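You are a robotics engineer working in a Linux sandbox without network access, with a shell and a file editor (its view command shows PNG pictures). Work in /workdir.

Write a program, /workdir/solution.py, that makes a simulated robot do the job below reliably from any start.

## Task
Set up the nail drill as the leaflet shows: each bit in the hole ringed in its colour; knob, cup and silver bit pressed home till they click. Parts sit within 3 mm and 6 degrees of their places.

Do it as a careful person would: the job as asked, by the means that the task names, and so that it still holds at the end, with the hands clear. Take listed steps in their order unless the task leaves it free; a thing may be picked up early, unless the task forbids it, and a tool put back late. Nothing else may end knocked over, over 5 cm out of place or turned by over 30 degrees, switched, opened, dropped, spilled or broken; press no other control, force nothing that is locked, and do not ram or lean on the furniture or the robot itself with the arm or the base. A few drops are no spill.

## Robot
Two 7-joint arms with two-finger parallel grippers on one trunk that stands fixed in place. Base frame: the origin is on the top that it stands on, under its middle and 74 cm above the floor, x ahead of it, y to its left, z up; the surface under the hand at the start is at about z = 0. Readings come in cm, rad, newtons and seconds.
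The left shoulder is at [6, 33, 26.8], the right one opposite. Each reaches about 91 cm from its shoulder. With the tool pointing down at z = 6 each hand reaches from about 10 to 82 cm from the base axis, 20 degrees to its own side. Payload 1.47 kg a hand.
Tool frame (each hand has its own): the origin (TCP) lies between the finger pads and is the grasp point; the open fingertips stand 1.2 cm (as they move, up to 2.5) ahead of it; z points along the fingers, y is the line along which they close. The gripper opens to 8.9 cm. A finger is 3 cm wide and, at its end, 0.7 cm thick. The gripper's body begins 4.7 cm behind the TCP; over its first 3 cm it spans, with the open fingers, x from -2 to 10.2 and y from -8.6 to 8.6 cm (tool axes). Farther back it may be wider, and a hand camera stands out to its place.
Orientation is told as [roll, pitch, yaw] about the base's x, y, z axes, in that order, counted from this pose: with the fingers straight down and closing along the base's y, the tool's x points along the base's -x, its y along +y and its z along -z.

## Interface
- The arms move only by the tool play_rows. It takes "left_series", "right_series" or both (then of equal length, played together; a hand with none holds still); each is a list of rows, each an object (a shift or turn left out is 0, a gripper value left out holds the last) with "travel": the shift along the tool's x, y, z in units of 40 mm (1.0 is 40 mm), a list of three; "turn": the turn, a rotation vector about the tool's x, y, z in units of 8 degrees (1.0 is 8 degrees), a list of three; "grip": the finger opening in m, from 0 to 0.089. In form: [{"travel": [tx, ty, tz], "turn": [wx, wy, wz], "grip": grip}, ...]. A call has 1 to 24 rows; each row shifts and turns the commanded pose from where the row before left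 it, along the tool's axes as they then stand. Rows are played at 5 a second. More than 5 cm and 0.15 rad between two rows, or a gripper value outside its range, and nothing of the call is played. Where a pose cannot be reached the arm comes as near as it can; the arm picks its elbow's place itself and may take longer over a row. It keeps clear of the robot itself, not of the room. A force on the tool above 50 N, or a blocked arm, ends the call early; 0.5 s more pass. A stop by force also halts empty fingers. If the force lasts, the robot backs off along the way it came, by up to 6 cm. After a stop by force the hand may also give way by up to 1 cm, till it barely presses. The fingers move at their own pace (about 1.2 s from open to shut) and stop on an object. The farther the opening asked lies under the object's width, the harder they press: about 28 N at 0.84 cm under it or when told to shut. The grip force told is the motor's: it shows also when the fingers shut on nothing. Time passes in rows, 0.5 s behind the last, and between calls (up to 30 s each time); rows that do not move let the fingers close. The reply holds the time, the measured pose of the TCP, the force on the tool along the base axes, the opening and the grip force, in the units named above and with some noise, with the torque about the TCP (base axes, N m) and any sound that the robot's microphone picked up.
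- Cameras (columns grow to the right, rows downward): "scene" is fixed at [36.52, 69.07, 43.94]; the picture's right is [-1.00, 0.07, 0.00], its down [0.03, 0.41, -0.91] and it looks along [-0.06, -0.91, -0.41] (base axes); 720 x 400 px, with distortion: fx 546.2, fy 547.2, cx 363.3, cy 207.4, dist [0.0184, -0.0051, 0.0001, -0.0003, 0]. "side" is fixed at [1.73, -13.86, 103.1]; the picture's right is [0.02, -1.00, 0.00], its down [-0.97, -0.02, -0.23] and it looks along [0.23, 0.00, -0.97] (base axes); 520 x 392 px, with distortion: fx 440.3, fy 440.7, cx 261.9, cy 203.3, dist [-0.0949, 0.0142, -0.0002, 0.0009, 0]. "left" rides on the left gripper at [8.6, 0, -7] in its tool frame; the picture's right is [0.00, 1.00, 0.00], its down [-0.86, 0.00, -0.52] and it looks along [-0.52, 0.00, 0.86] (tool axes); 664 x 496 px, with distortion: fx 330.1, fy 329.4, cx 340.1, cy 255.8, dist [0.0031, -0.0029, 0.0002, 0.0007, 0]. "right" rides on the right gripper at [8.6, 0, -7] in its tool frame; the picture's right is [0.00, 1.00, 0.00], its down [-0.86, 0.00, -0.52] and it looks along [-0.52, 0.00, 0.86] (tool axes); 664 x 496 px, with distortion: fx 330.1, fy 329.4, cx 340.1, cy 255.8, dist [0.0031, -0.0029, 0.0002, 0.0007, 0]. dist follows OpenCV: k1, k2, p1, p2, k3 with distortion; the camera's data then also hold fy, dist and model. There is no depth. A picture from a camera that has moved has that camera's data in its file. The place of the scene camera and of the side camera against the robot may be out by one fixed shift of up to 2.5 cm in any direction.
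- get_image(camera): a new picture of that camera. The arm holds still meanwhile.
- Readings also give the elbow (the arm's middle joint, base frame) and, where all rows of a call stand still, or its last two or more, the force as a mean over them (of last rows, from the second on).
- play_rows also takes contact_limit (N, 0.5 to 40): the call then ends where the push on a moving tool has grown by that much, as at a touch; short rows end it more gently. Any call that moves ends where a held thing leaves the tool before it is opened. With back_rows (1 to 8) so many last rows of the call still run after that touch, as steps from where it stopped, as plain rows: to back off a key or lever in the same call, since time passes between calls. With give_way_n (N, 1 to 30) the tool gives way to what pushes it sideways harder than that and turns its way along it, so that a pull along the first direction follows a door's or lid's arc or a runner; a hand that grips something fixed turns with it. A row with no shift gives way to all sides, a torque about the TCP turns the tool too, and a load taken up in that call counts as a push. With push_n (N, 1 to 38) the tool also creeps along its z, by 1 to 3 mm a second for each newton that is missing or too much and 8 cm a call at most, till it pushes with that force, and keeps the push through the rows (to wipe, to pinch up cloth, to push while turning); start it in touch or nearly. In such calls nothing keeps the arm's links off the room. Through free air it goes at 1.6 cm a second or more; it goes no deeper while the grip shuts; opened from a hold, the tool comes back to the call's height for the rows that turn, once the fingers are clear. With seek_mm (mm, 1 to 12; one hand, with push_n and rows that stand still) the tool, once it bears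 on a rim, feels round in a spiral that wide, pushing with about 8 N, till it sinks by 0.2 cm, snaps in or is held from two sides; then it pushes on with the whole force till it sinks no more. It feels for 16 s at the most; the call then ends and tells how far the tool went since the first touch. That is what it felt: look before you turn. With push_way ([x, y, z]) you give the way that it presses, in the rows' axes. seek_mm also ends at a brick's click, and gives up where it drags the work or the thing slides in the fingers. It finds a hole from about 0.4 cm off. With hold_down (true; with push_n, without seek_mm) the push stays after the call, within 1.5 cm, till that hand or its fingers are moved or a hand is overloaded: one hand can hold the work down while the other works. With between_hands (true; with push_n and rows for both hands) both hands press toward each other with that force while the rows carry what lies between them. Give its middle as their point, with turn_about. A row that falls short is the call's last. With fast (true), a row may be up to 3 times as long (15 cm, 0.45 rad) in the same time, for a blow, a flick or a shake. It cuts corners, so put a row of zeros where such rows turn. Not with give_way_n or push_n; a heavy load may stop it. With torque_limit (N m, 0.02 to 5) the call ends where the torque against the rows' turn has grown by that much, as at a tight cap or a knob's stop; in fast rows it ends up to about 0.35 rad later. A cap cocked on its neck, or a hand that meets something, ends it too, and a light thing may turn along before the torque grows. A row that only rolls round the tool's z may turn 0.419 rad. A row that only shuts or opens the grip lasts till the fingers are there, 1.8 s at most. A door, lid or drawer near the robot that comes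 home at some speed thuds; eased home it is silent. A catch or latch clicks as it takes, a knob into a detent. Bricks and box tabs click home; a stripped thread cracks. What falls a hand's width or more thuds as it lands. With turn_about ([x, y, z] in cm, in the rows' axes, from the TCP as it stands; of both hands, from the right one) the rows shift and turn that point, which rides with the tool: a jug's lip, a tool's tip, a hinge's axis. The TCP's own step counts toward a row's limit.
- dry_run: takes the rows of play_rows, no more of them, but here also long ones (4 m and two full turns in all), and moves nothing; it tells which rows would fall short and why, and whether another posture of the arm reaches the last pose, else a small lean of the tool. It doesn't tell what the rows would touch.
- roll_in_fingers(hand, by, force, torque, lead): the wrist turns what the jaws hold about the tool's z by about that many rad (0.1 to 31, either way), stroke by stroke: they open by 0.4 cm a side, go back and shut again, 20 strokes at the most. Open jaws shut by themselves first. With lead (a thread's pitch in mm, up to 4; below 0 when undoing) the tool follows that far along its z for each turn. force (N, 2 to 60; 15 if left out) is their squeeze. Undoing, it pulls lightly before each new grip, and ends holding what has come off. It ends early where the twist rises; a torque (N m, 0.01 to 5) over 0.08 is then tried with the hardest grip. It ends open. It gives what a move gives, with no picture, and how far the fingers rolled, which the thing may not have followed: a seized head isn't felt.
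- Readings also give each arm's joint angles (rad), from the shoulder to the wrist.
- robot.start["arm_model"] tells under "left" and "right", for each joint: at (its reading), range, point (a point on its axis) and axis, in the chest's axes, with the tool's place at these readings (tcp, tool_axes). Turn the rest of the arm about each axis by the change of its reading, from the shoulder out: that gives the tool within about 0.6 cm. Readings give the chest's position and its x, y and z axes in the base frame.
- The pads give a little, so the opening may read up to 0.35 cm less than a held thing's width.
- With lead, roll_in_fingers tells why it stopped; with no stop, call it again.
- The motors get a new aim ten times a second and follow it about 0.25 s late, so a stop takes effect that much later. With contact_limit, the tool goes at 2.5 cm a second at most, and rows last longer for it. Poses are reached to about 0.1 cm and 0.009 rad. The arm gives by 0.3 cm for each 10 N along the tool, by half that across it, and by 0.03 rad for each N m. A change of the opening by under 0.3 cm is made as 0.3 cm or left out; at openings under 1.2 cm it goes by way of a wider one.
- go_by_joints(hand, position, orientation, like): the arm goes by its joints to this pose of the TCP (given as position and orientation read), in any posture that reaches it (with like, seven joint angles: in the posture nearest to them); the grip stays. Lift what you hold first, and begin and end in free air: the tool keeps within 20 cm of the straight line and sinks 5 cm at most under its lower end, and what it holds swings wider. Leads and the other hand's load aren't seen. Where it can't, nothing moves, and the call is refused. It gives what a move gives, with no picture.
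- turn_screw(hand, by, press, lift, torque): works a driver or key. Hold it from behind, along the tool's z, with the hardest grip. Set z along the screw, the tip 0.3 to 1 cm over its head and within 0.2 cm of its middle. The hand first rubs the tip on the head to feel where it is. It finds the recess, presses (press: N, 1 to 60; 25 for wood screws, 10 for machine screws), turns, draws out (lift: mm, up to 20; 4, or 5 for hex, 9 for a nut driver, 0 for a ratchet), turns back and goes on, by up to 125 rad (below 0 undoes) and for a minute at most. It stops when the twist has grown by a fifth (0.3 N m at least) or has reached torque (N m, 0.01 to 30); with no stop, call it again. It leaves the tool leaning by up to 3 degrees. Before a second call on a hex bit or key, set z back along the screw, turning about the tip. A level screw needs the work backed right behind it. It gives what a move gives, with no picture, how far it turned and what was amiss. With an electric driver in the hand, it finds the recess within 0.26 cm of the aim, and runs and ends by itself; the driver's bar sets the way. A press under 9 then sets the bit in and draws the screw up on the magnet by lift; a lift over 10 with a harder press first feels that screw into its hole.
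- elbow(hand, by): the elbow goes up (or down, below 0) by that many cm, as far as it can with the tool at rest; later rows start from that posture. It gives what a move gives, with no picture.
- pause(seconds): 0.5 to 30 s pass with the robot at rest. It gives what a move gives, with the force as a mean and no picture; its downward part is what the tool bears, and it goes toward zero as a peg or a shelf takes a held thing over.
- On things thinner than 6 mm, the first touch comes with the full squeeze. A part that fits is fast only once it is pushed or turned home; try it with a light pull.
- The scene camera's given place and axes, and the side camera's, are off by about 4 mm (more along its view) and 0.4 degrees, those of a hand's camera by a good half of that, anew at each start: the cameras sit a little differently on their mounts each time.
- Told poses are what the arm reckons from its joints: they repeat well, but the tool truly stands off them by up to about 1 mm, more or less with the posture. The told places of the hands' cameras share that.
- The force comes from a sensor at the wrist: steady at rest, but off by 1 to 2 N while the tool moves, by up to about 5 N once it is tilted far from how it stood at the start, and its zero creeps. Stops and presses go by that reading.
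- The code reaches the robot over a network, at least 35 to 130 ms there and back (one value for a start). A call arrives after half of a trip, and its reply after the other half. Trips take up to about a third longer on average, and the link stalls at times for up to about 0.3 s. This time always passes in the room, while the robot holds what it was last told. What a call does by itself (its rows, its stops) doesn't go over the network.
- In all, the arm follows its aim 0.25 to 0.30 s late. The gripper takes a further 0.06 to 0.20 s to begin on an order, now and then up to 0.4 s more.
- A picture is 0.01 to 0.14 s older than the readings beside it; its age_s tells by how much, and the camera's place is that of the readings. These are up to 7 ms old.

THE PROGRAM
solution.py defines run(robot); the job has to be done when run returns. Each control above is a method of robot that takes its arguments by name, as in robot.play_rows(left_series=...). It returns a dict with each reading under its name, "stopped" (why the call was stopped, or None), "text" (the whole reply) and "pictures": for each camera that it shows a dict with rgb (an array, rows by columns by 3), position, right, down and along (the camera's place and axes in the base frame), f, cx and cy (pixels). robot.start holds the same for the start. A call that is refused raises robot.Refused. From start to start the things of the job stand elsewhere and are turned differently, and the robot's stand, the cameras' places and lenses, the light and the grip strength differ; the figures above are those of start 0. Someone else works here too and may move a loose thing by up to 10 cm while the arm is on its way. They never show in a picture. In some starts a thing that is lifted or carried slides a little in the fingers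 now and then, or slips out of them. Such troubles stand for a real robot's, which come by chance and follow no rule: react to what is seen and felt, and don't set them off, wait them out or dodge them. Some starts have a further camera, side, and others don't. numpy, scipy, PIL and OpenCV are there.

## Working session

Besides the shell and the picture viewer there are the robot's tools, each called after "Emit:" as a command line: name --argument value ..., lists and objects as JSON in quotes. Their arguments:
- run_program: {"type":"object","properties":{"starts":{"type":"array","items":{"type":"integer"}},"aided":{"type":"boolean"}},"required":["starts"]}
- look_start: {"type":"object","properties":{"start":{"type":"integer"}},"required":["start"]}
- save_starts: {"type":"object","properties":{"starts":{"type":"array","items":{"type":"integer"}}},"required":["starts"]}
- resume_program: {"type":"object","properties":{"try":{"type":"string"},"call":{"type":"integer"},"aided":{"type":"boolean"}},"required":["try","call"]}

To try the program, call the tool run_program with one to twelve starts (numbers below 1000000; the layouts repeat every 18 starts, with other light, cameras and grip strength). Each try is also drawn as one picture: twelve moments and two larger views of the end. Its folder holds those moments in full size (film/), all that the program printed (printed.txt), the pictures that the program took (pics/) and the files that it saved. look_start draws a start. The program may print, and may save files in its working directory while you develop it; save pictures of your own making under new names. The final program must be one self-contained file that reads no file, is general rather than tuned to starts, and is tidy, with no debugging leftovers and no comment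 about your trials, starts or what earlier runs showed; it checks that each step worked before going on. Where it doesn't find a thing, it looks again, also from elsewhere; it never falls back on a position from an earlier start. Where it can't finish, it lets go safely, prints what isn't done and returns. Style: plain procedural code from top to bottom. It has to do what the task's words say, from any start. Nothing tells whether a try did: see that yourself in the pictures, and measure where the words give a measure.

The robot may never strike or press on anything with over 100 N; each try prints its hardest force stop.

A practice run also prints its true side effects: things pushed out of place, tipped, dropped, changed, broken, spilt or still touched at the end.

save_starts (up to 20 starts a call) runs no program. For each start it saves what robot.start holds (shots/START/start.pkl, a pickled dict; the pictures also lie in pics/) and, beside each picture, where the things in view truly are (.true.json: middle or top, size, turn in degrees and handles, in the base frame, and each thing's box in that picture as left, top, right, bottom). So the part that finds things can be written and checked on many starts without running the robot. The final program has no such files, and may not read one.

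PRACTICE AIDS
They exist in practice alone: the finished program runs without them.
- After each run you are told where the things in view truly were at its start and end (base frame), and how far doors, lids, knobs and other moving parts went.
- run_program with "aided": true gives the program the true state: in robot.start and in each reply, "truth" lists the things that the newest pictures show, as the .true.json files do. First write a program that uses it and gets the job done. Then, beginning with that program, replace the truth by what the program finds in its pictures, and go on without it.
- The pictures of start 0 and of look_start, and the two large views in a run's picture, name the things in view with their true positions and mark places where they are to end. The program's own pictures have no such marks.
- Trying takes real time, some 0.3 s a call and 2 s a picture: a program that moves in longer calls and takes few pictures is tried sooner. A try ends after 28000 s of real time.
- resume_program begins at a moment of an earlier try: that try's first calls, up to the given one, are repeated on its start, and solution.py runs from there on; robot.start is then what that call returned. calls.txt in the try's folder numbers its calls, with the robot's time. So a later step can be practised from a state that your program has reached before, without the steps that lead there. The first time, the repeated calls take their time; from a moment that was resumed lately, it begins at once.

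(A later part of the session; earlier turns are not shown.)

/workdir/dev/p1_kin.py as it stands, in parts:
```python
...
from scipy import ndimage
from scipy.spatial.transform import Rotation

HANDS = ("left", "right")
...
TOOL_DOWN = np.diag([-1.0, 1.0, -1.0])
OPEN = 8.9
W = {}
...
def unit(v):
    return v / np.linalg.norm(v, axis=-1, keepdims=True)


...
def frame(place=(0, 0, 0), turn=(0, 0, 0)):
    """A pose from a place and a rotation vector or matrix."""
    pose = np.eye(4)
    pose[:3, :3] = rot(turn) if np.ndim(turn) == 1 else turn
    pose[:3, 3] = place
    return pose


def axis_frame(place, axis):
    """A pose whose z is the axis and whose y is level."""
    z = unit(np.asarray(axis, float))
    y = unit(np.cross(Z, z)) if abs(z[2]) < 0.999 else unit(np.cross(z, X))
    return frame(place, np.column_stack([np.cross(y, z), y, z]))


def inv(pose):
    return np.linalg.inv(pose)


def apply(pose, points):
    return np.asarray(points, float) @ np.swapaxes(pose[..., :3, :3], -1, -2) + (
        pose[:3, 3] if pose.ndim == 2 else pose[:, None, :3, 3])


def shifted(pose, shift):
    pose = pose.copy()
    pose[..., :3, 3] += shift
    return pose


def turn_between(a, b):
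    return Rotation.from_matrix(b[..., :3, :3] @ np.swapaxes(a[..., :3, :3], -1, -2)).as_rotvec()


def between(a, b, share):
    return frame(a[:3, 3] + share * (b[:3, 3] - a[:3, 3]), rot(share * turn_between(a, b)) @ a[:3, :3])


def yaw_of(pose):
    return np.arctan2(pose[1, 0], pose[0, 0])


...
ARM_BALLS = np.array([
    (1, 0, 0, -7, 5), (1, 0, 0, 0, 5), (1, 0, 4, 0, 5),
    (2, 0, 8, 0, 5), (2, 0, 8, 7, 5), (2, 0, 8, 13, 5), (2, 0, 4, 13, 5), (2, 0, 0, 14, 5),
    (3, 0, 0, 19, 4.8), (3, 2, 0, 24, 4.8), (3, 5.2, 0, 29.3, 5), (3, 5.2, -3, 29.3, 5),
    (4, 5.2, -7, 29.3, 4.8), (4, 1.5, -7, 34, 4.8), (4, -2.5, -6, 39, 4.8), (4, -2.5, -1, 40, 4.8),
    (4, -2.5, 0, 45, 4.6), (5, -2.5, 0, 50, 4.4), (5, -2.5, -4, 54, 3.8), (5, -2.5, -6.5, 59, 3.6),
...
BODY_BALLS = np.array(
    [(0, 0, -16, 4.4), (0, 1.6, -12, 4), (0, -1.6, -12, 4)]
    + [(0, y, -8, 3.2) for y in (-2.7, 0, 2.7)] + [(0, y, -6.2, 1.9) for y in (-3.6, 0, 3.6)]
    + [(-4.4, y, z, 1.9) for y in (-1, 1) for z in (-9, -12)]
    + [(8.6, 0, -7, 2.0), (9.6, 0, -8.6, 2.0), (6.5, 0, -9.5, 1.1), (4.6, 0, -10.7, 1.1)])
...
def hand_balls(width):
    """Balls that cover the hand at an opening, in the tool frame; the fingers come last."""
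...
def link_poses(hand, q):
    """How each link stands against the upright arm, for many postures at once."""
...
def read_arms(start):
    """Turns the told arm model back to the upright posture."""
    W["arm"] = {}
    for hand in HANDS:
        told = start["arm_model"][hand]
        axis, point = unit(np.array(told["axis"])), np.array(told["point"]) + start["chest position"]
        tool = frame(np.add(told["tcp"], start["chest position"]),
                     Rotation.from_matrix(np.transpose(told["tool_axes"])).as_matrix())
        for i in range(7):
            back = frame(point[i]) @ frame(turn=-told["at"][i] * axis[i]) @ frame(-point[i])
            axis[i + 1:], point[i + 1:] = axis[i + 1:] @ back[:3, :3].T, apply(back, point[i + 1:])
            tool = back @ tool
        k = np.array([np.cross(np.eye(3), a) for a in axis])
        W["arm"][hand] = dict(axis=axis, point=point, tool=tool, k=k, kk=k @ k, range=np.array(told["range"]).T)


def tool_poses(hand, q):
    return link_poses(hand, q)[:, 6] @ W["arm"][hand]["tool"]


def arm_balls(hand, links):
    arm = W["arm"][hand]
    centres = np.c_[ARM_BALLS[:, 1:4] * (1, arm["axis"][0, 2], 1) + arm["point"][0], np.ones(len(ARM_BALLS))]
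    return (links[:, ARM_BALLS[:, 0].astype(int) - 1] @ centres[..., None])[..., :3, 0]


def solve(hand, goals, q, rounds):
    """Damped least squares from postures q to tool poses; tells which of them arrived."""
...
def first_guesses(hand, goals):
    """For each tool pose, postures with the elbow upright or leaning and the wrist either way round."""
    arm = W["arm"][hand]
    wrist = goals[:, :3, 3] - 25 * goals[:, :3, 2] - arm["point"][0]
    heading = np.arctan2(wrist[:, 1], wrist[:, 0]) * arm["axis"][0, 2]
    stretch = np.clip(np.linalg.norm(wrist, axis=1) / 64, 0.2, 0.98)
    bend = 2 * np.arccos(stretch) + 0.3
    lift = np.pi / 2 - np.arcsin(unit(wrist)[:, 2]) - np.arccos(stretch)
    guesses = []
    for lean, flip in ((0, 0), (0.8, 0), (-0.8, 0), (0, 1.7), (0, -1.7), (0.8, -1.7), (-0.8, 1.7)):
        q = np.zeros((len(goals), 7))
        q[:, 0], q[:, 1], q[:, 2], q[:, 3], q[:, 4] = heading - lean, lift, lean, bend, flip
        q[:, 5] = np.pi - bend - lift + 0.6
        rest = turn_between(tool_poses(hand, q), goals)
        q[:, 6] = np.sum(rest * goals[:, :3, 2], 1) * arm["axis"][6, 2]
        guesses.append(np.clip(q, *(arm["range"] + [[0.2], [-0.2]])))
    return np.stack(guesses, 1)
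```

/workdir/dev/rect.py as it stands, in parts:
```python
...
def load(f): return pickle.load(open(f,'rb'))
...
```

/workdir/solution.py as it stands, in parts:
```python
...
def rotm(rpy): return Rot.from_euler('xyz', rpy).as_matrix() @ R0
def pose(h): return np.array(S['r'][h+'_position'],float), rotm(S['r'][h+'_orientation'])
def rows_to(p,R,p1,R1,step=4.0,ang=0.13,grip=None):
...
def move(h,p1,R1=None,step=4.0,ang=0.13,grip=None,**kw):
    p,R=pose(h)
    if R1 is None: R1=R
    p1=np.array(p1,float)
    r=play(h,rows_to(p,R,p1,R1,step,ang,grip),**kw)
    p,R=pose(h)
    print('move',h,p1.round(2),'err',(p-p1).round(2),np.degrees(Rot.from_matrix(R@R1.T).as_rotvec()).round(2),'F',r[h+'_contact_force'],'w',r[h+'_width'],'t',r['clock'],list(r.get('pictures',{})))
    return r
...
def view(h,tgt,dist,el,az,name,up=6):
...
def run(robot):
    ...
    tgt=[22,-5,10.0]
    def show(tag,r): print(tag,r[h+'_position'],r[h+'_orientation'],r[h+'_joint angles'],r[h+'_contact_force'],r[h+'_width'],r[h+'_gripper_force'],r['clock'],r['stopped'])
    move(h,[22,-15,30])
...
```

View /workdir/v/a.png

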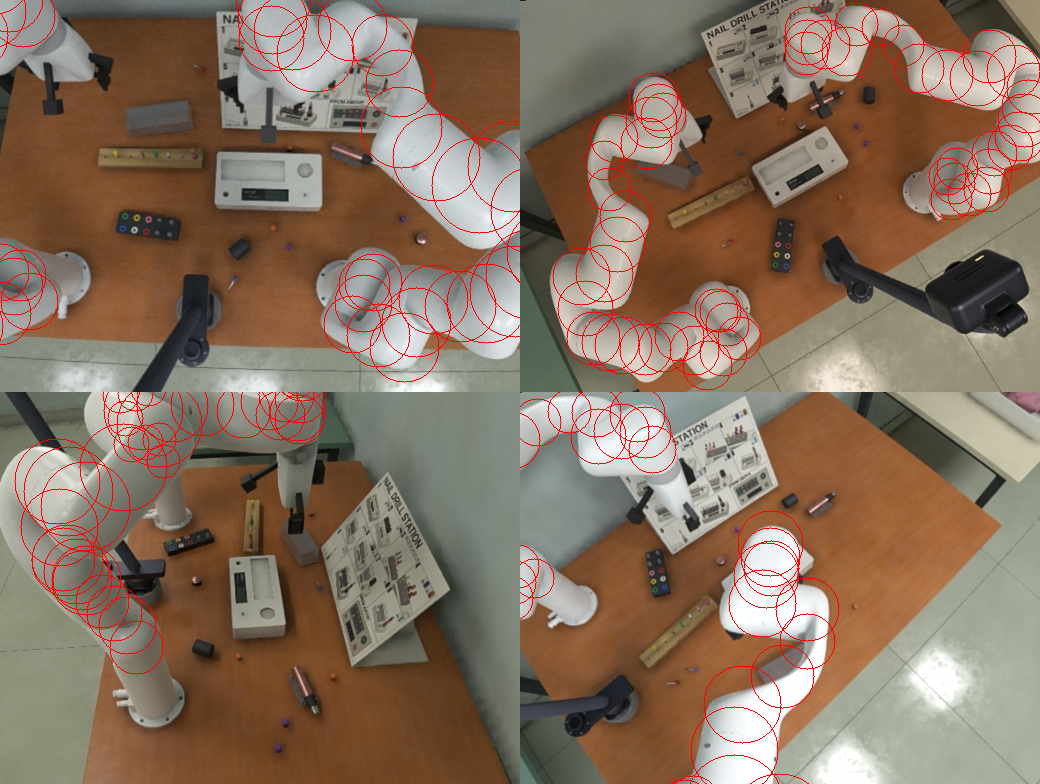

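```bash
cd /workdir; sed -i 's/q\[:, 5\] = np.pi - bend - lift + 0.6/q[:, 5] = np.pi - bend - lift/' dev/p1_kin.py
cat > dev/p3_plan.py <<'E'


# ---------------------------------------------------------------- what is in the way

def slab(pose, size, rounding=0.0):
    """A box with rounded upright edges that stands on the pose's origin."""
    half = np.array(size, float) / 2
    return np.r_[inv(pose @ frame(half * Z))[:3].ravel(), half, rounding]


def post(foot, head, radius):
    axis = np.subtract(head, foot)
    return slab(axis_frame(foot, axis), (2 * radius, 2 * radius, np.linalg.norm(axis)), radius)


TRUNK = [post((-0.7, 0, 0), (-0.7, 0, 5.2), 5.4), post((-0.7, 0, 5), (-0.7, 0, 7), 4.2),
         slab(frame((-2.2, 0, 6.8)), (19.6, 5.6, 3.8), 0.5), post((-0.5, 0, 9), (-17, 0, 70), 2.2),
         slab(frame((-15, 0, 64)), (20, 26, 22), 3)]
TRUNK += [part for y in (-33, 33) for part in (
    post((6, y, 0), (6, y, 1.4), 6.5), post((6, y, 0), (6, y, 17), 4.8), slab(frame((-1, y, 0)), (6, 6, 8)))]


def gaps(points, slabs):
    """The distance from each point to the nearest slab."""
    slabs = np.array(slabs, np.float32)
    flat = points.reshape(-1, 3).astype(np.float32)
    x, y, z = (np.abs(flat @ slabs[:, 4 * i:4 * i + 3].T + slabs[:, 4 * i + 3]) - slabs[:, 12 + i] for i in range(3))
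    x, y = x + slabs[:, 15], y + slabs[:, 15]
    side = np.sqrt(np.maximum(x, 0) ** 2 + np.maximum(y, 0) ** 2) + np.minimum(np.maximum(x, y), 0) - slabs[:, 15]
    gap = np.sqrt(np.maximum(side, 0) ** 2 + np.maximum(z, 0) ** 2) + np.minimum(np.maximum(side, z), 0)
    return gap.min(1).reshape(points.shape[:-1])


def obstacles(skip=()):
    """The trunk, the wall and the things that are known, as slabs."""
    slabs = TRUNK + W["walls"]
    for name, pose in W["at"].items():
        if name not in skip:
            slabs += [slab(pose @ place, size, rounding) for place, size, rounding in model(name)["bulk"]]
    return slabs


def other_hand(hand):
    return HANDS[1 - HANDS.index(hand)]


def robot_balls(hand, q):
    """Centres and radii of the balls that cover an arm with its open hand."""
    links = link_poses(hand, q)
    balls = np.vstack([BODY_BALLS, [(0, y, z, 2.6) for y in (-5.5, 5.5) for z in (-4.5, -0.5)]])
    centres = np.concatenate([arm_balls(hand, links), apply(links[:, 6] @ W["arm"][hand]["tool"], balls[:, :3])], 1)
    return centres, np.r_[ARM_BALLS[:, 4], balls[:, 3]]


def ball_gaps(centres, radii, others, other_radii):
    apart = np.sum(centres ** 2, -1)[..., None] + np.sum(others ** 2, -1)[..., None, :]
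    apart -= 2 * centres @ np.swapaxes(others, -1, -2)
    return (np.sqrt(np.maximum(apart, 0)) - radii[:, None] - other_radii).min((-1, -2))


def arm_room(hand, q, slabs, other=None):
    """The least gap of the arm's links to things, to the other arm and to its own hand."""
    centres, radii = robot_balls(hand, q)
    link = np.r_[ARM_BALLS[:, 0], np.full(len(radii) - len(ARM_BALLS), 7)]
    moving, near, far = (link > 2) & (link < 7), link < 4, link > 5
    room = (np.minimum(gaps(centres[:, moving], slabs), centres[:, moving, 2]) - radii[moving]).min(1)
    room = np.minimum(room, ball_gaps(centres[:, far], radii[far], centres[:, near], radii[near]))
    others, other_radii = robot_balls(other_hand(hand), W["q"][other_hand(hand)] if other is None else other)
    return np.minimum(room, ball_gaps(centres, radii, others, other_radii) - 2)


def hand_gaps(tools, width, slabs):
    """The least gaps of the gripper's body and of the fingers at many tool poses."""
    balls = hand_balls(width)
    slabs = np.array(slabs)
    near = [gaps(tools[:, :3, 3], [one]).min() < 24 for one in slabs]
    centres = apply(tools, balls[:, :3])
    gap = np.minimum(gaps(centres, slabs[near]) if any(near) else 9, centres[..., 2] + 0.15) - balls[:, 3]
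    return gap[:, :len(BODY_BALLS)].min(1), gap[:, len(BODY_BALLS):].min(1)


def free_room(hand, q, slabs):
    """The least gap of the arm, the hand and its load."""
    tools = tool_poses(hand, q)
    room = np.minimum(arm_room(hand, q, slabs) - 1, np.minimum(*hand_gaps(tools, W["width"][hand], slabs)))
    if W["held"].get(hand):
        name, grip = W["held"][hand]
        points = apply(tools @ grip, model(name)["skin"])
        room = np.minimum(room, np.minimum(gaps(points, slabs), points[..., 2]).min(1) - 0.5)
    return room


# ---------------------------------------------------------------- planning

def hand_costs(paths, width, slabs):
    """How cramped the hand is along each path of tool poses; infinite where it does not fit."""
    ends = paths[:, -2:]
    nearly = shifted(ends[:, 1], 1.5 * unit(ends[:, 0, :3, 3] - ends[:, 1, :3, 3] + 1e-9))
    halfway = shifted(ends[:, 1], (ends[:, 0, :3, 3] - ends[:, 1, :3, 3]) / 2)
    tools = np.concatenate([paths, nearly[:, None], halfway[:, None]], 1)
    body, fingers = (gap.reshape(len(paths), -1) for gap in hand_gaps(tools.reshape(-1, 4, 4), width, slabs))
    start = np.minimum(body[:, 0], fingers[:, 0])
    body, fingers = body.min(1), fingers.min(1)
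    cost = np.clip(1 - body / 2.5, 0, 1) ** 2 * 3 + np.clip(1 - fingers / 0.5, 0, 1) ** 2 * 3
    return np.where((body > 0.4) & (fingers > 0.05) & (start > 1.2), cost + np.clip(3 - start, 0, 3) / 2, np.inf)


def postures(hand, paths, slabs, other=None):
    """For each path of tool poses, the cost of the best posture that follows it, and that posture at its start."""
    low, high = W["arm"][hand]["range"]
    guesses = first_guesses(hand, paths[:, -1])
    guesses = np.concatenate([guesses, np.tile(W["q"][hand], (len(paths), 1, 1))], 1)
    count = guesses.shape[1]
    q, index = guesses.reshape(-1, 7), np.arange(len(paths) * count)
    cost = np.zeros(len(q))
    for step in range(paths.shape[1]):
        before = q
        q, arrived = solve(hand, paths[index // count, -1 - step], q, 7 if step else 16)
        arrived &= (np.abs(q - before).max(1) < 0.9) | (step == 0)
        q, index, cost = q[arrived], index[arrived], cost[arrived]
        if not len(q):
            break
        room = arm_room(hand, q, slabs, other)
        strain = np.sum(np.clip(1 - np.minimum(q - low, high - q) / 0.4, 0, 1) ** 2, 1) * 3
        strain += np.clip(1 - room / 5, 0, 1) ** 2 * 4 + 0.25 * np.abs(q[:, 2]) + 0.15 * np.abs(q[:, 4])
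        strain += np.clip(0.95 - q[:, 3], 0, 1) * 3 + np.clip(0.35 - np.abs(q[:, 5]), 0, 1) * 4
        fits = (room > 1.0) & (q[:, 3] > 0.5)
        q, index, cost = q[fits], index[fits], np.maximum(cost, strain)[fits]
        if not len(q):
            break
    costs, found = np.full(len(paths) * count, np.inf), np.zeros((len(paths) * count, 7))
    costs[index], found[index] = cost + 0.06 * np.linalg.norm(q - W["q"][hand], axis=1), q
    best = costs.reshape(-1, count).argmin(1) + count * np.arange(len(paths))
    return costs[best], found[best]


def sweep(a, b):
    return np.linspace(a, b, 2 + int(np.abs(b - a).sum() / 0.07))


def route(hand, goal):
    """Postures that lead to the goal through free air, or None."""
    start, slabs = W["q"][hand], obstacles()
    ends = np.array([start, goal])
    lifts = np.array([(0, 0, 7), (0, 0, 15), (0, 0, 26), (8, 0, 12), (-10, 0, 14), (0, 10, 14), (0, -10, 14)])
    nodes = np.repeat(ends, len(lifts), 0)
    nodes = solve(hand, shifted(tool_poses(hand, nodes), np.tile(lifts, (2, 1))), nodes, 8)[0]
    spread = start + W["dice"].random((50, 1)) * (goal - start) + W["dice"].normal(0, 0.45, (50, 7)) - 0.3 * np.eye(7)[1]
    nodes = np.vstack([nodes, np.clip(spread, *(W["arm"][hand]["range"] + [[0.15], [-0.15]]))])
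    end_room = free_room(hand, ends, slabs) - 0.3
    nodes = np.vstack([ends, nodes[(free_room(hand, nodes, slabs) > 3) & (nodes[:, 3] > 0.6)]])
    length = np.linalg.norm((nodes[:, None] - nodes) * (1, 1, 0.8, 1, 0.5, 0.6, 0.3), axis=2) + 0.5
    length[2 + 2 * len(lifts):] += 1
    clear = set()
    for _ in range(150):
        before = csgraph.dijkstra(length, indices=1, return_predecessors=True)[1]
        if before[0] < 0:
            return None
        way = [0]
        while way[-1] != 1:
            way.append(before[way[-1]])
        for a, b in zip(way, way[1:]):
            if (a, b) not in clear:
                q = sweep(nodes[a], nodes[b])
                need = np.minimum(2.5, (end_room + 4 * np.linalg.norm(q[:, None] - ends, axis=2)).min(1))
                if np.any(free_room(hand, q, slabs) < need):
                    length[a, b] = length[b, a] = np.inf
                    break
                clear.add((a, b))
        else:
            return nodes[way[1:]]
    return None


# ---------------------------------------------------------------- moving

class Trouble(Exception):
    """A step did not work; its text says why."""


def note(reply):
    """Takes over the readings of a reply."""
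    for hand in HANDS:
        turn = Rotation.from_euler("xyz", reply[hand + "_orientation"]).as_matrix() @ TOOL_DOWN
        W["tool"][hand] = frame(reply[hand + "_position"], turn)
        W["q"][hand] = np.array(reply[hand + "_joint angles"])
        W["width"][hand] = float(np.clip(reply[hand + "_width"], 0, OPEN))
        W["force"][hand] = np.array(reply[hand + "_contact_force"])
    return reply


def rows_between(a, b, step):
    count = int(np.ceil(max(np.linalg.norm(b[:3, 3] - a[:3, 3]) / step,
                            np.linalg.norm(turn_between(a, b)) / min(0.13, step / 12), 1)))
    rows = []
    for i in range(count):
        change = inv(between(a, b, i / count)) @ between(a, b, (i + 1) / count)
        rows.append({"travel": (change[:3, 3] / 4).tolist(),
                     "turn": (turn_between(np.eye(4), change) / np.radians(8)).tolist()})
    return rows


def play(hand, rows, **options):
    """Plays rows until they end or something stops them."""
    for first in range(0, len(rows), 24):
        reply = note(W["robot"].play_rows(**{hand + "_series": rows[first:first + 24]}, **options))
        if reply["stopped"]:
            break
    return reply


def move(hand, *legs, width=None, **options):
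    """Straight moves; each leg is a tool pose and the length of its rows."""
    rows, pose = [], W["tool"][hand]
    for goal, step in legs:
        rows += rows_between(pose, goal, step)
        pose = goal
    if width is not None:
        rows[0]["grip"] = float(width) / 100
    return play(hand, rows, **options)


def set_width(hand, width):
    return play(hand, [{"grip": float(np.clip(width, 0, OPEN)) / 100}])


def swing(hand, goal):
    """One move by joints, halved where the tool would stray from its straight line."""
    q = sweep(W["q"][hand], goal)
    tools = tool_poses(hand, q)
    places = tools[:, :3, 3]
    stray = np.linalg.norm(places - np.linspace(places[0], places[-1], len(q)), axis=1).max()
    if stray > 15 or places[:, 2].min() < min(places[0, 2], places[-1, 2]) - 3:
        swing(hand, q[len(q) // 2])
        return swing(hand, goal)
    angles = Rotation.from_matrix(tools[-1, :3, :3] @ TOOL_DOWN).as_euler("xyz")
    try:
        reply = note(W["robot"].go_by_joints(hand=hand, position=places[-1].tolist(), orientation=angles.tolist(),
                                             like=goal.tolist()))
    except W["robot"].Refused as refusal:
        raise Trouble(f"the {hand} arm has no way there: {refusal}")
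    if reply["stopped"]:
        raise Trouble(f"the {hand} arm was stopped on its way: {reply['stopped']}")


def travel(hand, goal):
    """Brings an arm through free air to a posture."""
    if np.abs(goal - W["q"][hand]).max() < 0.005:
        return
    way = route(hand, goal)
    way = route(hand, goal) if way is None else way
    if way is None:
        raise Trouble(f"the {hand} arm has no free way")
    for q in way:
        swing(hand, q)
E
cat > dev/p4_cam.py <<'E'


# ---------------------------------------------------------------- pictures

def told_camera(picture):
    axes = np.column_stack([picture["right"], picture["down"], picture["along"]])
    return frame(picture["position"], Rotation.from_matrix(axes).as_matrix())


def look(hand):
    """A new picture of a hand's camera, with all that is needed to measure in it."""
    picture = W["robot"].get_image(camera=hand)["pictures"][hand]
    tool = told_camera(picture) @ inv(W["told mount"][hand])
    return dict(hand=hand, rgb=np.asarray(picture["rgb"]), tool=tool, camera=tool @ W["mount"][hand],
                focal=np.array([picture["f"], picture.get("fy", picture["f"])]),
                centre=np.array([picture["cx"], picture["cy"]]), dist=picture.get("dist", np.zeros(5)),
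                width=W["width"][hand], q=dict(W["q"]))


def project(view, points):
    """Pixels of points given in the base frame."""
    local = (points - view["camera"][:3, 3]) @ view["camera"][:3, :3]
    x, y = (np.clip(local[..., i] / np.maximum(local[..., 2], 0.01), -3, 3) for i in range(2))
    k1, k2, p1, p2 = view["dist"][:4]
    r2 = np.minimum(x * x + y * y, 2.5)
    gain = 1 + k1 * r2 + k2 * r2 * r2 + 2 * p1 * y + 2 * p2 * x
    return np.stack([x * gain + p2 * r2, y * gain + p1 * r2], -1) * view["focal"] + view["centre"]


def on_level(view, pixels, height):
    """Where the rays of pixels meet a level plane."""
    flat = (pixels - view["centre"]) / view["focal"]
    rays = np.concatenate([flat, np.ones(flat.shape[:-1] + (1,))], -1) @ view["camera"][:3, :3].T
    eye = view["camera"][:3, 3]
    return eye + rays * ((height - eye[2]) / np.minimum(rays[..., 2], -0.05))[..., None]


def viewpoints(hand, eye, target, count=12):
    """Tool poses that put the camera at the eye, looking at the target, with the picture turned every way."""
    camera = axis_frame(eye, np.subtract(target, eye))
    return np.array([camera @ frame(turn=Z * 2 * np.pi * i / count) @ inv(W["mount"][hand]) for i in range(count)])


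def stand_at(hand, tools, extra=0.0):
    """Brings the tool to the handiest of several poses in free air; tells whether one was in reach."""
    slabs = obstacles()
    cost = np.where(np.minimum(*hand_gaps(tools, W["width"][hand], slabs)) > 3, extra, np.inf)
    fits = np.argsort(cost)[:min(48, np.isfinite(cost).sum())]
    if not len(fits):
        return False
    strain, q = postures(hand, tools[fits, None], slabs)
    strain += cost[fits]
    for best in np.argsort(strain)[:min(3, np.isfinite(strain).sum())]:
        try:
            travel(hand, q[best])
            return True
        except Trouble as trouble:
            W["last trouble"] = trouble
    return False


def begin(robot):
    W.update(robot=robot, tool={}, q={}, width={}, force={}, held={}, at={}, walls=[], dice=np.random.default_rng(0))
    read_arms(robot.start)
    note(robot.start)
    W["told mount"] = {hand: inv(W["tool"][hand]) @ told_camera(robot.start["pictures"][hand]) for hand in HANDS}
    W["mount"] = dict(W["told mount"])
E
sed -i 's/^from scipy.spatial.transform import Rotation/from scipy.sparse import csgraph\nfrom scipy.spatial.transform import Rotation/' dev/p1_kin.py
cat > dev/log.py <<'E'


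# ================================================================ development only
import pickle as _pickle, time as _time, traceback as _tb
_LOG = open("log.txt", "a", buffering=1)
_T0 = _time.time()
_N = [0]
np.set_printoptions(precision=2, suppress=True, linewidth=200)


def log(*a):
    print(f"[{_N[0]:4d} {W.get('clock', 0):6.1f} {_time.time() - _T0:5.0f} cpu{_time.process_time():4.0f}]", *a, file=_LOG)


def pp(p):
    return f"{p[:3, 3].round(2)} z{p[:3, 2].round(3)} yaw{np.degrees(yaw_of(p)):.1f}"


class _Spy:
    def __init__(self, robot):
        self.r, self.start, self.Refused = robot, robot.start, robot.Refused

    def __getattr__(self, name):
        def call(**k):
            _N[0] += 1
            try:
                r = getattr(self.r, name)(**k)
            except self.Refused as e:
                _N[0] -= 1
                log("   REFUSED", name, str(e)[:300], k if name == "go_by_joints" else "")
                raise
            W["clock"] = r.get("clock", W.get("clock", 0))
            if "truth" in r:
                W["truth"] = r["truth"]
            if name in ("play_rows", "go_by_joints"):
                h = k.get("hand") or ("left" if "left_series" in k else "right")
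                o = {a: b for a, b in k.items() if a not in ("hand", "left_series", "right_series", "position", "orientation", "like")}
                n = len(k.get(h + "_series", []))
                extra = [l for l in r["text"].split("\n") if any(w in l.lower() for w in ("sound", "click", "thud", "short", "left the", "slid", "heard", "seek", "touch"))]
                dq = f" dq{np.abs(np.subtract(k['like'], r[h + '_joint angles'])).max():.2f} q{np.round(r[h + '_joint angles'], 1)}" if "like" in k else ""
                log("   ", name[:4], h[0], n, o or "", r[h + "_position"], "F", r[h + "_contact_force"], "w", r[h + "_width"], "g", r[h + "_gripper_force"], dq,
                    "STOP " + str(r["stopped"])[:90] if r["stopped"] else "", [e[:200] for e in extra] or "")
            elif name == "dry_run":
                log("    dry", r["text"][:200])
            return r
        return call


_look = look


def look(hand):
    v = _look(hand)
    v["id"] = _N[0]
    d = {k: x for k, x in v.items() if k in ("hand", "rgb", "tool", "camera", "focal", "centre", "dist", "width", "q", "id")}
    d["at"], d["held"], d["mount"], d["truth"] = dict(W["at"]), dict(W["held"]), dict(W["mount"]), W.get("truth")
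    d["rgb"] = cv2.imencode(".png", d["rgb"])[1]
    _pickle.dump(d, open(f"v{_N[0]:04d}.pkl", "wb"))
    log("    look", hand, pp(v["tool"]))
    return v


_begin = begin


def begin(robot):
    _begin(_Spy(robot))
E
cat > dev/e5.py <<'E'


def run(robot):
    begin(robot)
    try:
        for hand, s in (("left", 1), ("right", -1)):
            move(hand, (shifted(W["tool"][hand], Z * (40 - W["tool"][hand][2, 3])), 4))
        W["walls"] = [slab(frame((40, 0, 0)), (40, 200, 27))]
        order = sorted(HANDS, key=lambda h: abs(W["tool"][h][1, 3]) if (W["tool"][h][1, 3] > 0) == (h == "left") else -1)
        for hand in order:
            s = 1 if hand == "left" else -1
            log(hand, stand_at(hand, viewpoints(hand, (33, 20 * s, 48), (33, 16 * s, 0))))
            look(hand)
        for hand, s in (("left", 1), ("right", -1)):
            for eye, tgt in (((22, 12, 42), (16, 8, 0)), ((47, 14, 44), (58, 14, 0)), ((34, 33, 42), (40, 52, 0)), ((26, 34, 42), (16, 56, 0)), ((30, 26, 42), (30, 26, 0))):
                ok = stand_at(hand, viewpoints(hand, np.multiply(eye, (1, s, 1)), np.multiply(tgt, (1, s, 1))))
                log(hand, eye, ok, W.get("last trouble"))
                look(hand)
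            for w in (5, 2):
                set_width(hand, w)
                look(hand)
            set_width(hand, OPEN)
    except Exception:
        log(_tb.format_exc())
E
cat dev/p1_kin.py dev/p3_plan.py dev/p4_cam.py dev/log.py dev/e5.py > solution.py; python -c "import solution"
```

```text
(no output)
```

Emit:
run_program --starts '[0,12]' --aided true

```text
start 0: the program ran to its end; ended at 39 s after 35 calls; force stops 0; side effects: none; picture: runs/007_start0/film.png
truly, at the start (base frame, cm): bit block middle [19.1, 13.6, 1.7], turned -96.0 degrees; green bullet bit middle [36.4, 12.8, 3.0], turned 91.0 degrees; yellow barrel bit middle [36.2, 22.4, 2.8], turned 91.0 degrees; pink cone bit middle [36.5, 6.4, 2.8], turned 91.0 degrees; blue ball bit middle [6.2, -7.1, 0.4], turned 63.0 degrees; white flame bit middle [36.4, 9.6, 2.8], turned 91.0 degrees; red drum bit middle [62.1, 4.4, 0.6], turned -24.0 degrees; wire brush middle [36.5, 3.3, 3.7], turned 91.0 degrees; orange sanding sleeve middle [39.8, -20.1, 1.0], turned 155.0 degrees; orange sanding sleeve middle [19.6, -16.3, 1.0], turned 48.0 degrees; purple sanding sleeve middle [15.2, -20.1, 1.0], turned 161.0 degrees; purple sanding sleeve middle [22.6, -47.7, 1.0], turned 38.0 degrees; clear hood middle [46.0, 12.8, 2.8], turned -81.0 degrees; drill handpiece middle [38.2, -36.1, 1.8], turned -21.0 degrees; speed knob middle [17.9, -52.0, 0.9], turned 120.0 degrees; charging cup middle [14.1, -8.6, 1.8], turned -48.0 degrees
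truly, at the end (base frame, cm): bit block middle [19.1, 13.6, 1.7], turned -96.0 degrees; green bullet bit middle [36.4, 12.8, 3.0], turned 91.0 degrees; yellow barrel bit middle [36.2, 22.4, 2.8], turned 91.0 degrees; pink cone bit middle [36.5, 6.4, 2.8], turned 91.0 degrees; blue ball bit middle [6.2, -7.1, 0.4], turned 63.0 degrees; white flame bit middle [36.4, 9.6, 2.8], turned 91.0 degrees; red drum bit middle [62.1, 4.4, 0.6], turned -24.0 degrees; wire brush middle [36.5, 3.3, 3.7], turned 91.0 degrees; orange sanding sleeve middle [39.8, -20.1, 1.0], turned 155.0 degrees; orange sanding sleeve middle [19.6, -16.3, 1.0], turned 48.0 degrees; purple sanding sleeve middle [15.2, -20.1, 1.0], turned 161.0 degrees; purple sanding sleeve middle [22.6, -47.7, 1.0], turned 38.0 degrees; clear hood middle [46.0, 12.8, 2.8], turned -81.0 degrees; drill handpiece middle [38.2, -36.1, 1.8], turned -21.0 degrees; speed knob middle [17.9, -52.0, 0.9], turned 120.0 degrees; charging cup middle [14.1, -8.6, 1.8], turned -48.0 degrees

start 12: the program ran to its end; ended at 43 s after 35 calls; force stops 0; side effects: none; picture: runs/007_start12/film.png
truly, at the start (base frame, cm): bit block middle [30.8, 24.3, 1.7], turned 64.0 degrees; green bullet bit middle [26.5, 5.2, 3.0], turned -177.0 degrees; yellow barrel bit middle [16.9, 4.7, 2.8], turned -177.0 degrees; pink cone bit middle [32.9, 5.6, 2.8], turned -177.0 degrees; blue ball bit middle [20.5, -5.7, 0.4], turned 43.0 degrees; white flame bit middle [29.7, 5.4, 2.8], turned -177.0 degrees; red drum bit middle [14.3, -5.2, 0.6], turned 53.0 degrees; wire brush middle [36.0, 5.7, 3.7], turned -177.0 degrees; orange sanding sleeve middle [69.3, 10.1, 1.0], turned 86.0 degrees; orange sanding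 sleeve middle [67.2, -23.8, 1.0], turned 92.0 degrees; purple sanding sleeve middle [58.4, 19.3, 1.0], turned -110.0 degrees; purple sanding sleeve middle [49.1, -10.6, 1.0], turned 94.0 degrees; clear hood middle [40.9, -23.4, 2.8], turned -12.0 degrees; drill handpiece middle [85.0, 7.9, 1.8], turned 88.0 degrees; speed knob middle [47.6, 14.2, 0.9], turned 119.0 degrees; charging cup middle [77.7, 15.4, 1.8], turned 176.0 degrees
truly, at the end (base frame, cm): bit block middle [30.8, 24.3, 1.7], turned 64.0 degrees; green bullet bit middle [26.5, 5.2, 3.0], turned -177.0 degrees; yellow barrel bit middle [16.9, 4.7, 2.8], turned -177.0 degrees; pink cone bit middle [32.9, 5.6, 2.8], turned -177.0 degrees; blue ball bit middle [20.5, -5.7, 0.4], turned 43.0 degrees; white flame bit middle [29.7, 5.4, 2.8], turned -177.0 degrees; red drum bit middle [14.3, -5.2, 0.6], turned 53.0 degrees; wire brush middle [36.0, 5.7, 3.7], turned -177.0 degrees; orange sanding sleeve middle [69.3, 10.1, 1.0], turned 86.0 degrees; orange sanding sleeve middle [67.2, -23.8, 1.0], turned 92.0 degrees; purple sanding sleeve middle [58.4, 19.3, 1.0], turned -110.0 degrees; purple sanding sleeve middle [49.1, -10.6, 1.0], turned 94.0 degrees; clear hood middle [40.9, -23.4, 2.8], turned -12.0 degrees; drill handpiece middle [85.0, 7.9, 1.8], turned 88.0 degrees; speed knob middle [47.6, 14.2, 0.9], turned 119.0 degrees; charging cup middle [77.7, 15.4, 1.8], turned 176.0 degrees
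```

```bash
cd /workdir; cat runs/007_start12/log.txt | cut -c1-220 | head -70; cat > dev/vw.py <<'E'
import pickle,glob,sys,cv2,numpy as np
def loadv(f):
    v=pickle.load(open(f,'rb')); v['rgb']=cv2.imdecode(v['rgb'],1); v['file']=f; return v
def views(d): return [loadv(f) for f in sorted(glob.glob(d+'/v*.pkl'))]
def show(v,gam=0.8): return np.clip(255*(v['rgb'][:,:,::-1]/255.)**gam,0,255).astype(np.uint8).copy()
def sheet(ims,c,out='v/a.png',s=1.0,names=None):
    ims=[cv2.resize(i,None,fx=s,fy=s,interpolation=cv2.INTER_CUBIC if s>1 else cv2.INTER_AREA) if s!=1 else i.copy() for i in ims]
    if names:
        for i,n in zip(ims,names): cv2.putText(i,str(n),(4,14),0,0.5,(0,255,255),1)
    H=max(i.shape[0] for i in ims);Wd=max(i.shape[1] for i in ims)
    ims=[np.pad(i,((0,H-i.shape[0]+2),(0,Wd-i.shape[1]+2),(0,0))) for i in ims]
    while len(ims)%c: ims.append(ims[0]*0)
    cv2.imwrite(out,np.vstack([np.hstack(ims[i:i+c]) for i in range(0,len(ims),c)]))
if __name__=='__main__':
    d=sys.argv[1];c=int(sys.argv[2]);s=float(sys.argv[3]);ids=[int(x) for x in sys.argv[4:]]
    V=[loadv(f'{d}/v{i:04d}.pkl') for i in ids] if ids else views(d)
    sheet([show(v) for v in V],c,s=s,names=[v['id'] for v in V])
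E
python dev/vw.py runs/007_start12 4 0.65
```

```text
[   1    1.2     1 cpu   1]     play l 3  [43.26, 16.34, 39.98] F [0.0, 0.1, 0.2] w 8.89 g 0.0   
[   2    2.4     2 cpu   1]     play r 3  [43.17, -16.55, 39.98] F [-0.2, 0.0, -0.3] w 8.89 g 0.0   
[   3    4.0     3 cpu   1]     go_b l 0  [36.27, 20.96, 37.41] F [0.3, 0.2, 0.2] w 8.89 g 0.0  dq0.01 q[ 0.1 -0.2 -0.   1.9  0.4  1.9 -2.5]  
[   3    4.0     3 cpu   1] left True
[   4    4.0     5 cpu   1]     look left [36.27 20.96 37.41] z[-0.45 -0.33 -0.83] yaw-152.8
[   5    6.4     7 cpu   1]     go_b r 0  [36.18, -20.99, 37.48] F [-0.5, 1.2, 0.3] w 8.89 g 0.1  dq0.00 q[ 0.1 -0.2 -0.   1.9  0.4  1.9 -2.5]  
[   5    6.4     7 cpu   1] right True
[   6    6.4     8 cpu   1]     look right [ 36.17 -21.04  37.44] z[-0.44  0.33 -0.83] yaw152.7
[   7    9.5    11 cpu   1]     go_b l 0  [26.05, 14.8, 34.45] F [0.1, -0.1, 0.0] w 8.89 g 0.0  dq2.37 q[ 0.6 -0.5  0.   2.2  0.1  1.7 -0.8] STOP stopped (left hand): the arm was blocked (forearm on something outside); t
[   8   13.9    15 cpu   1]     go_b l 0  [18.9, 7.68, 32.25] F [-0.2, -0.1, 0.7] w 8.89 g 0.0  dq0.08 q[ 1.2 -0.4  0.1  2.1 -0.2  1.7  2.4]  
[   8   13.9    15 cpu   1] left (22, 12, 42) True the left arm was stopped on its way: stopped (left hand): the arm was blocked (forearm on something outside); the commanded pose is now the measured one
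[   9   13.9    16 cpu   1]     look left [18.88  7.65 32.21] z[ 0.1   0.38 -0.92] yaw61.2
[  10   16.1    18 cpu   1]     go_b l 0  [49.47, 10.17, 33.79] F [-0.3, -0.1, 0.5] w 8.89 g 0.1  dq0.04 q[ 0.9  0.2 -0.1  1.6 -0.5  1.6  2.4]  
[  10   16.1    18 cpu   1] left (47, 14, 44) True the left arm was stopped on its way: stopped (left hand): the arm was blocked (forearm on something outside); the commanded pose is now the measured one
[  11   16.1    19 cpu   1]     look left [49.45 10.14 33.8 ] z[ 0.21  0.52 -0.83] yaw98.4
[  12   22.1    24 cpu   1]     go_b l 0  [32.78, 39.86, 33.32] F [0.0, 0.3, 0.4] w 8.89 g 0.1  dq0.03 q[-0.3 -1.1 -0.   2.7  0.2  1.1 -1.3]  
[  12   22.1    24 cpu   1] left (34, 33, 42) True the left arm was stopped on its way: stopped (left hand): the arm was blocked (forearm on something outside); the commanded pose is now the measured one
[  13   22.1    25 cpu   1]     look left [32.82 39.87 33.31] z[ 0.46 -0.01 -0.89] yaw-56.6
[  14   23.5    27 cpu   1]     go_b l 0  [20.97, 40.5, 34.52] F [-0.1, 0.2, 0.2] w 8.89 g 0.1  dq0.01 q[-0.4 -1.3  0.   2.6 -0.   1.6 -1.1]  
[  14   23.5    27 cpu   1] left (26, 34, 42) True the left arm was stopped on its way: stopped (left hand): the arm was blocked (forearm on something outside); the commanded pose is now the measured one
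[  15   23.5    28 cpu   1]     look left [20.97 40.52 34.51] z[ 0.23  0.14 -0.96] yaw-40.1
[  15   23.5    28 cpu   1] left (30, 26, 42) False the left arm was stopped on its way: stopped (left hand): the arm was blocked (forearm on something outside); the commanded pose is now the measured one
[  16   23.5    29 cpu   1]     look left [20.97 40.49 34.46] z[ 0.22  0.14 -0.96] yaw-40.1
[  17   25.2    30 cpu   1]     play l 1  [20.99, 40.49, 34.48] F [0.0, -0.1, 0.2] w 5.0 g 0.0   
[  18   25.2    31 cpu   1]     look left [20.98 40.49 34.46] z[ 0.22  0.14 -0.96] yaw-40.1
[  19   26.7    32 cpu   1]     play l 1  [20.99, 40.49, 34.48] F [-0.2, -0.1, -0.1] w 2.02 g 0.0   
[  20   26.7    33 cpu   1]     look left [20.98 40.49 34.46] z[ 0.22  0.14 -0.96] yaw-40.1
[  21   28.6    34 cpu   1]     play l 1  [20.99, 40.48, 34.47] F [-0.1, 0.1, 0.1] w 8.89 g 0.0   
[  22   32.9    39 cpu   1]     go_b r 0  [17.22, -12.61, 32.09] F [-0.4, -0.1, -0.1] w 8.89 g 0.0  dq0.03 q[ 0.9 -1.4  0.2  2.8  0.1  1.3  0.6]  
[  22   32.9    39 cpu   1] right (22, 12, 42) True the left arm was stopped on its way: stopped (left hand): the arm was blocked (forearm on something outside); the commanded pose is now the measured one
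[  23   32.9    40 cpu   1]     look right [ 17.17 -12.61  32.05] z[ 0.34  0.31 -0.89] yaw21.7
[  24   34.8    42 cpu   2]     go_b r 0  [46.39, -15.87, 33.05] F [-1.2, -1.3, -0.7] w 8.89 g 0.1  dq0.01 q[ 0.4 -0.6 -0.   2.6 -0.   0.4 -0.1]  
[  24   34.8    42 cpu   2] right (47, 14, 44) True the left arm was stopped on its way: stopped (left hand): the arm was blocked (forearm on something outside); the commanded pose is now the measured one
[  25   34.8    44 cpu   2]     look right [ 46.34 -15.81  33.03] z[ 0.64  0.26 -0.72] yaw36.0
[  26   37.0    48 cpu   2]     go_b r 0  [32.77, -39.83, 33.39] F [-0.7, -0.8, -0.6] w 8.89 g 0.1  dq0.03 q[-0.3 -1.1 -0.   2.7  0.2  1.1 -1.3]  
[  26   37.0    48 cpu   2] right (34, 33, 42) True the left arm was stopped on its way: stopped (left hand): the arm was blocked (forearm on something outside); the commanded pose is now the measured one
[  27   37.0    49 cpu   2]     look right [ 32.7  -39.76  33.37] z[ 0.47  0.01 -0.88] yaw56.9
[  28   38.5    50 cpu   2]     go_b r 0  [20.94, -40.45, 34.61] F [-0.3, -0.7, -0.2] w 8.89 g 0.2  dq0.01 q[-0.4 -1.3 -0.   2.6 -0.   1.6 -1.1]  
[  28   38.5    50 cpu   2] right (26, 34, 42) True the left arm was stopped on its way: stopped (left hand): the arm was blocked (forearm on something outside); the commanded pose is now the measured one
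[  29   38.5    52 cpu   2]     look right [ 20.93 -40.39  34.58] z[ 0.23 -0.14 -0.96] yaw40.4
[  29   38.5    52 cpu   2] right (30, 26, 42) False the left arm was stopped on its way: stopped (left hand): the arm was blocked (forearm on something outside); the commanded pose is now the measured one
[  30   38.5    53 cpu   2]     look right [ 20.94 -40.38  34.59] z[ 0.23 -0.14 -0.96] yaw40.4
[  31   40.0    54 cpu   2]     play r 1  [20.95, -40.45, 34.6] F [-0.1, -0.6, -0.3] w 5.0 g 0.0   
[  32   40.0    55 cpu   2]     look right [ 20.92 -40.36  34.6 ] z[ 0.22 -0.14 -0.96] yaw39.9
[  33   41.5    56 cpu   2]     play r 1  [20.95, -40.45, 34.6] F [-0.1, -0.6, -0.4] w 2.02 g 0.0   
[  34   41.5    57 cpu   2]     look right [ 20.92 -40.36  34.6 ] z[ 0.22 -0.14 -0.96] yaw39.9
[  35   43.4    59 cpu   2]     play r 1  [20.95, -40.44, 34.59] F [0.0, -0.6, -0.4] w 8.86 g 0.1   
```

View /workdir/v/a.png

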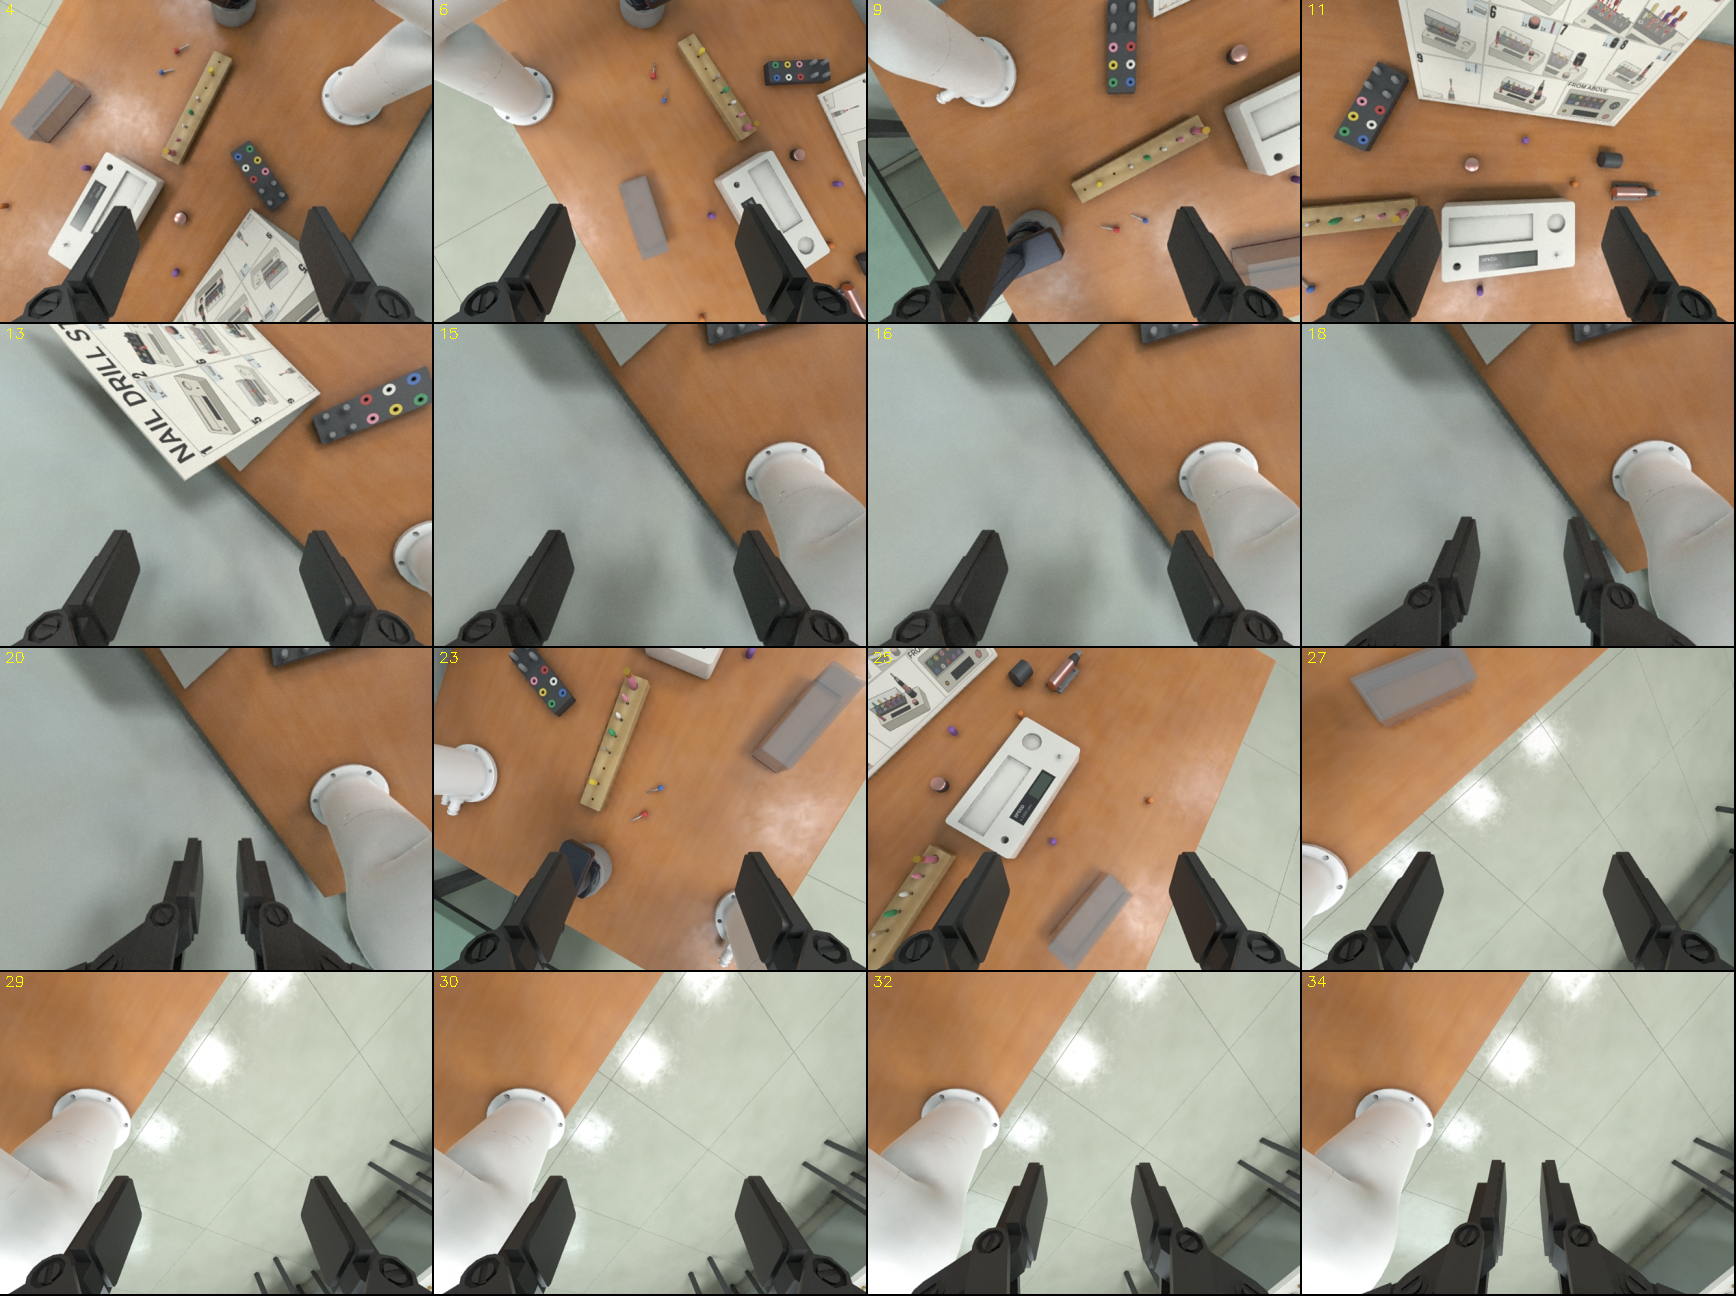

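```bash
cd /workdir; cat > dev/e5.py <<'E'


def run(robot):
    begin(robot)
    try:
        for hand, s in (("left", 1), ("right", -1)):
            move(hand, (shifted(W["tool"][hand], Z * (40 - W["tool"][hand][2, 3])), 4))
        W["walls"] = [slab(frame((40, 0, 0)), (40, 200, 27)), slab(frame((85, 0, 0)), (40, 300, 200))]
        if abs(robot.start["right_position"][0] - 43.16) < 0.3:
            W["walls"] = [slab(frame((40, 0, 0)), (40, 200, 27)), slab(frame((0, 69, 0)), (300, 40, 200))]
        order = sorted(HANDS, key=lambda h: abs(W["tool"][h][1, 3]) if (W["tool"][h][1, 3] > 0) == (h == "left") else -1)
        for hand in order:
            s = 1 if hand == "left" else -1
            log(hand, stand_at(hand, viewpoints(hand, (33, 20 * s, 48), (33, 16 * s, 0))))
            look(hand)
        for hand, s in (("left", 1), ("right", -1)):
            for eye, tgt in (((22, 12, 42), (16, 4, 0)), ((42, 14, 44), (55, 10, 0)), ((40, 36, 42), (48, 48, 0)), ((28, 44, 42), (20, 56, 0))):
                ok = stand_at(hand, viewpoints(hand, np.multiply(eye, (1, s, 1)), np.multiply(tgt, (1, s, 1))))
                log(hand, eye, ok, W.get("last trouble"))
                if ok:
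                    look(hand)
            for w in (5, 2):
                set_width(hand, w)
                look(hand)
            set_width(hand, OPEN)
    except Exception:
        log(_tb.format_exc())
E
cat dev/p1_kin.py dev/p3_plan.py dev/p4_cam.py dev/log.py dev/e5.py > solution.py; python -c "import solution"; rm -f log.txt
```

```text
(no output)
```

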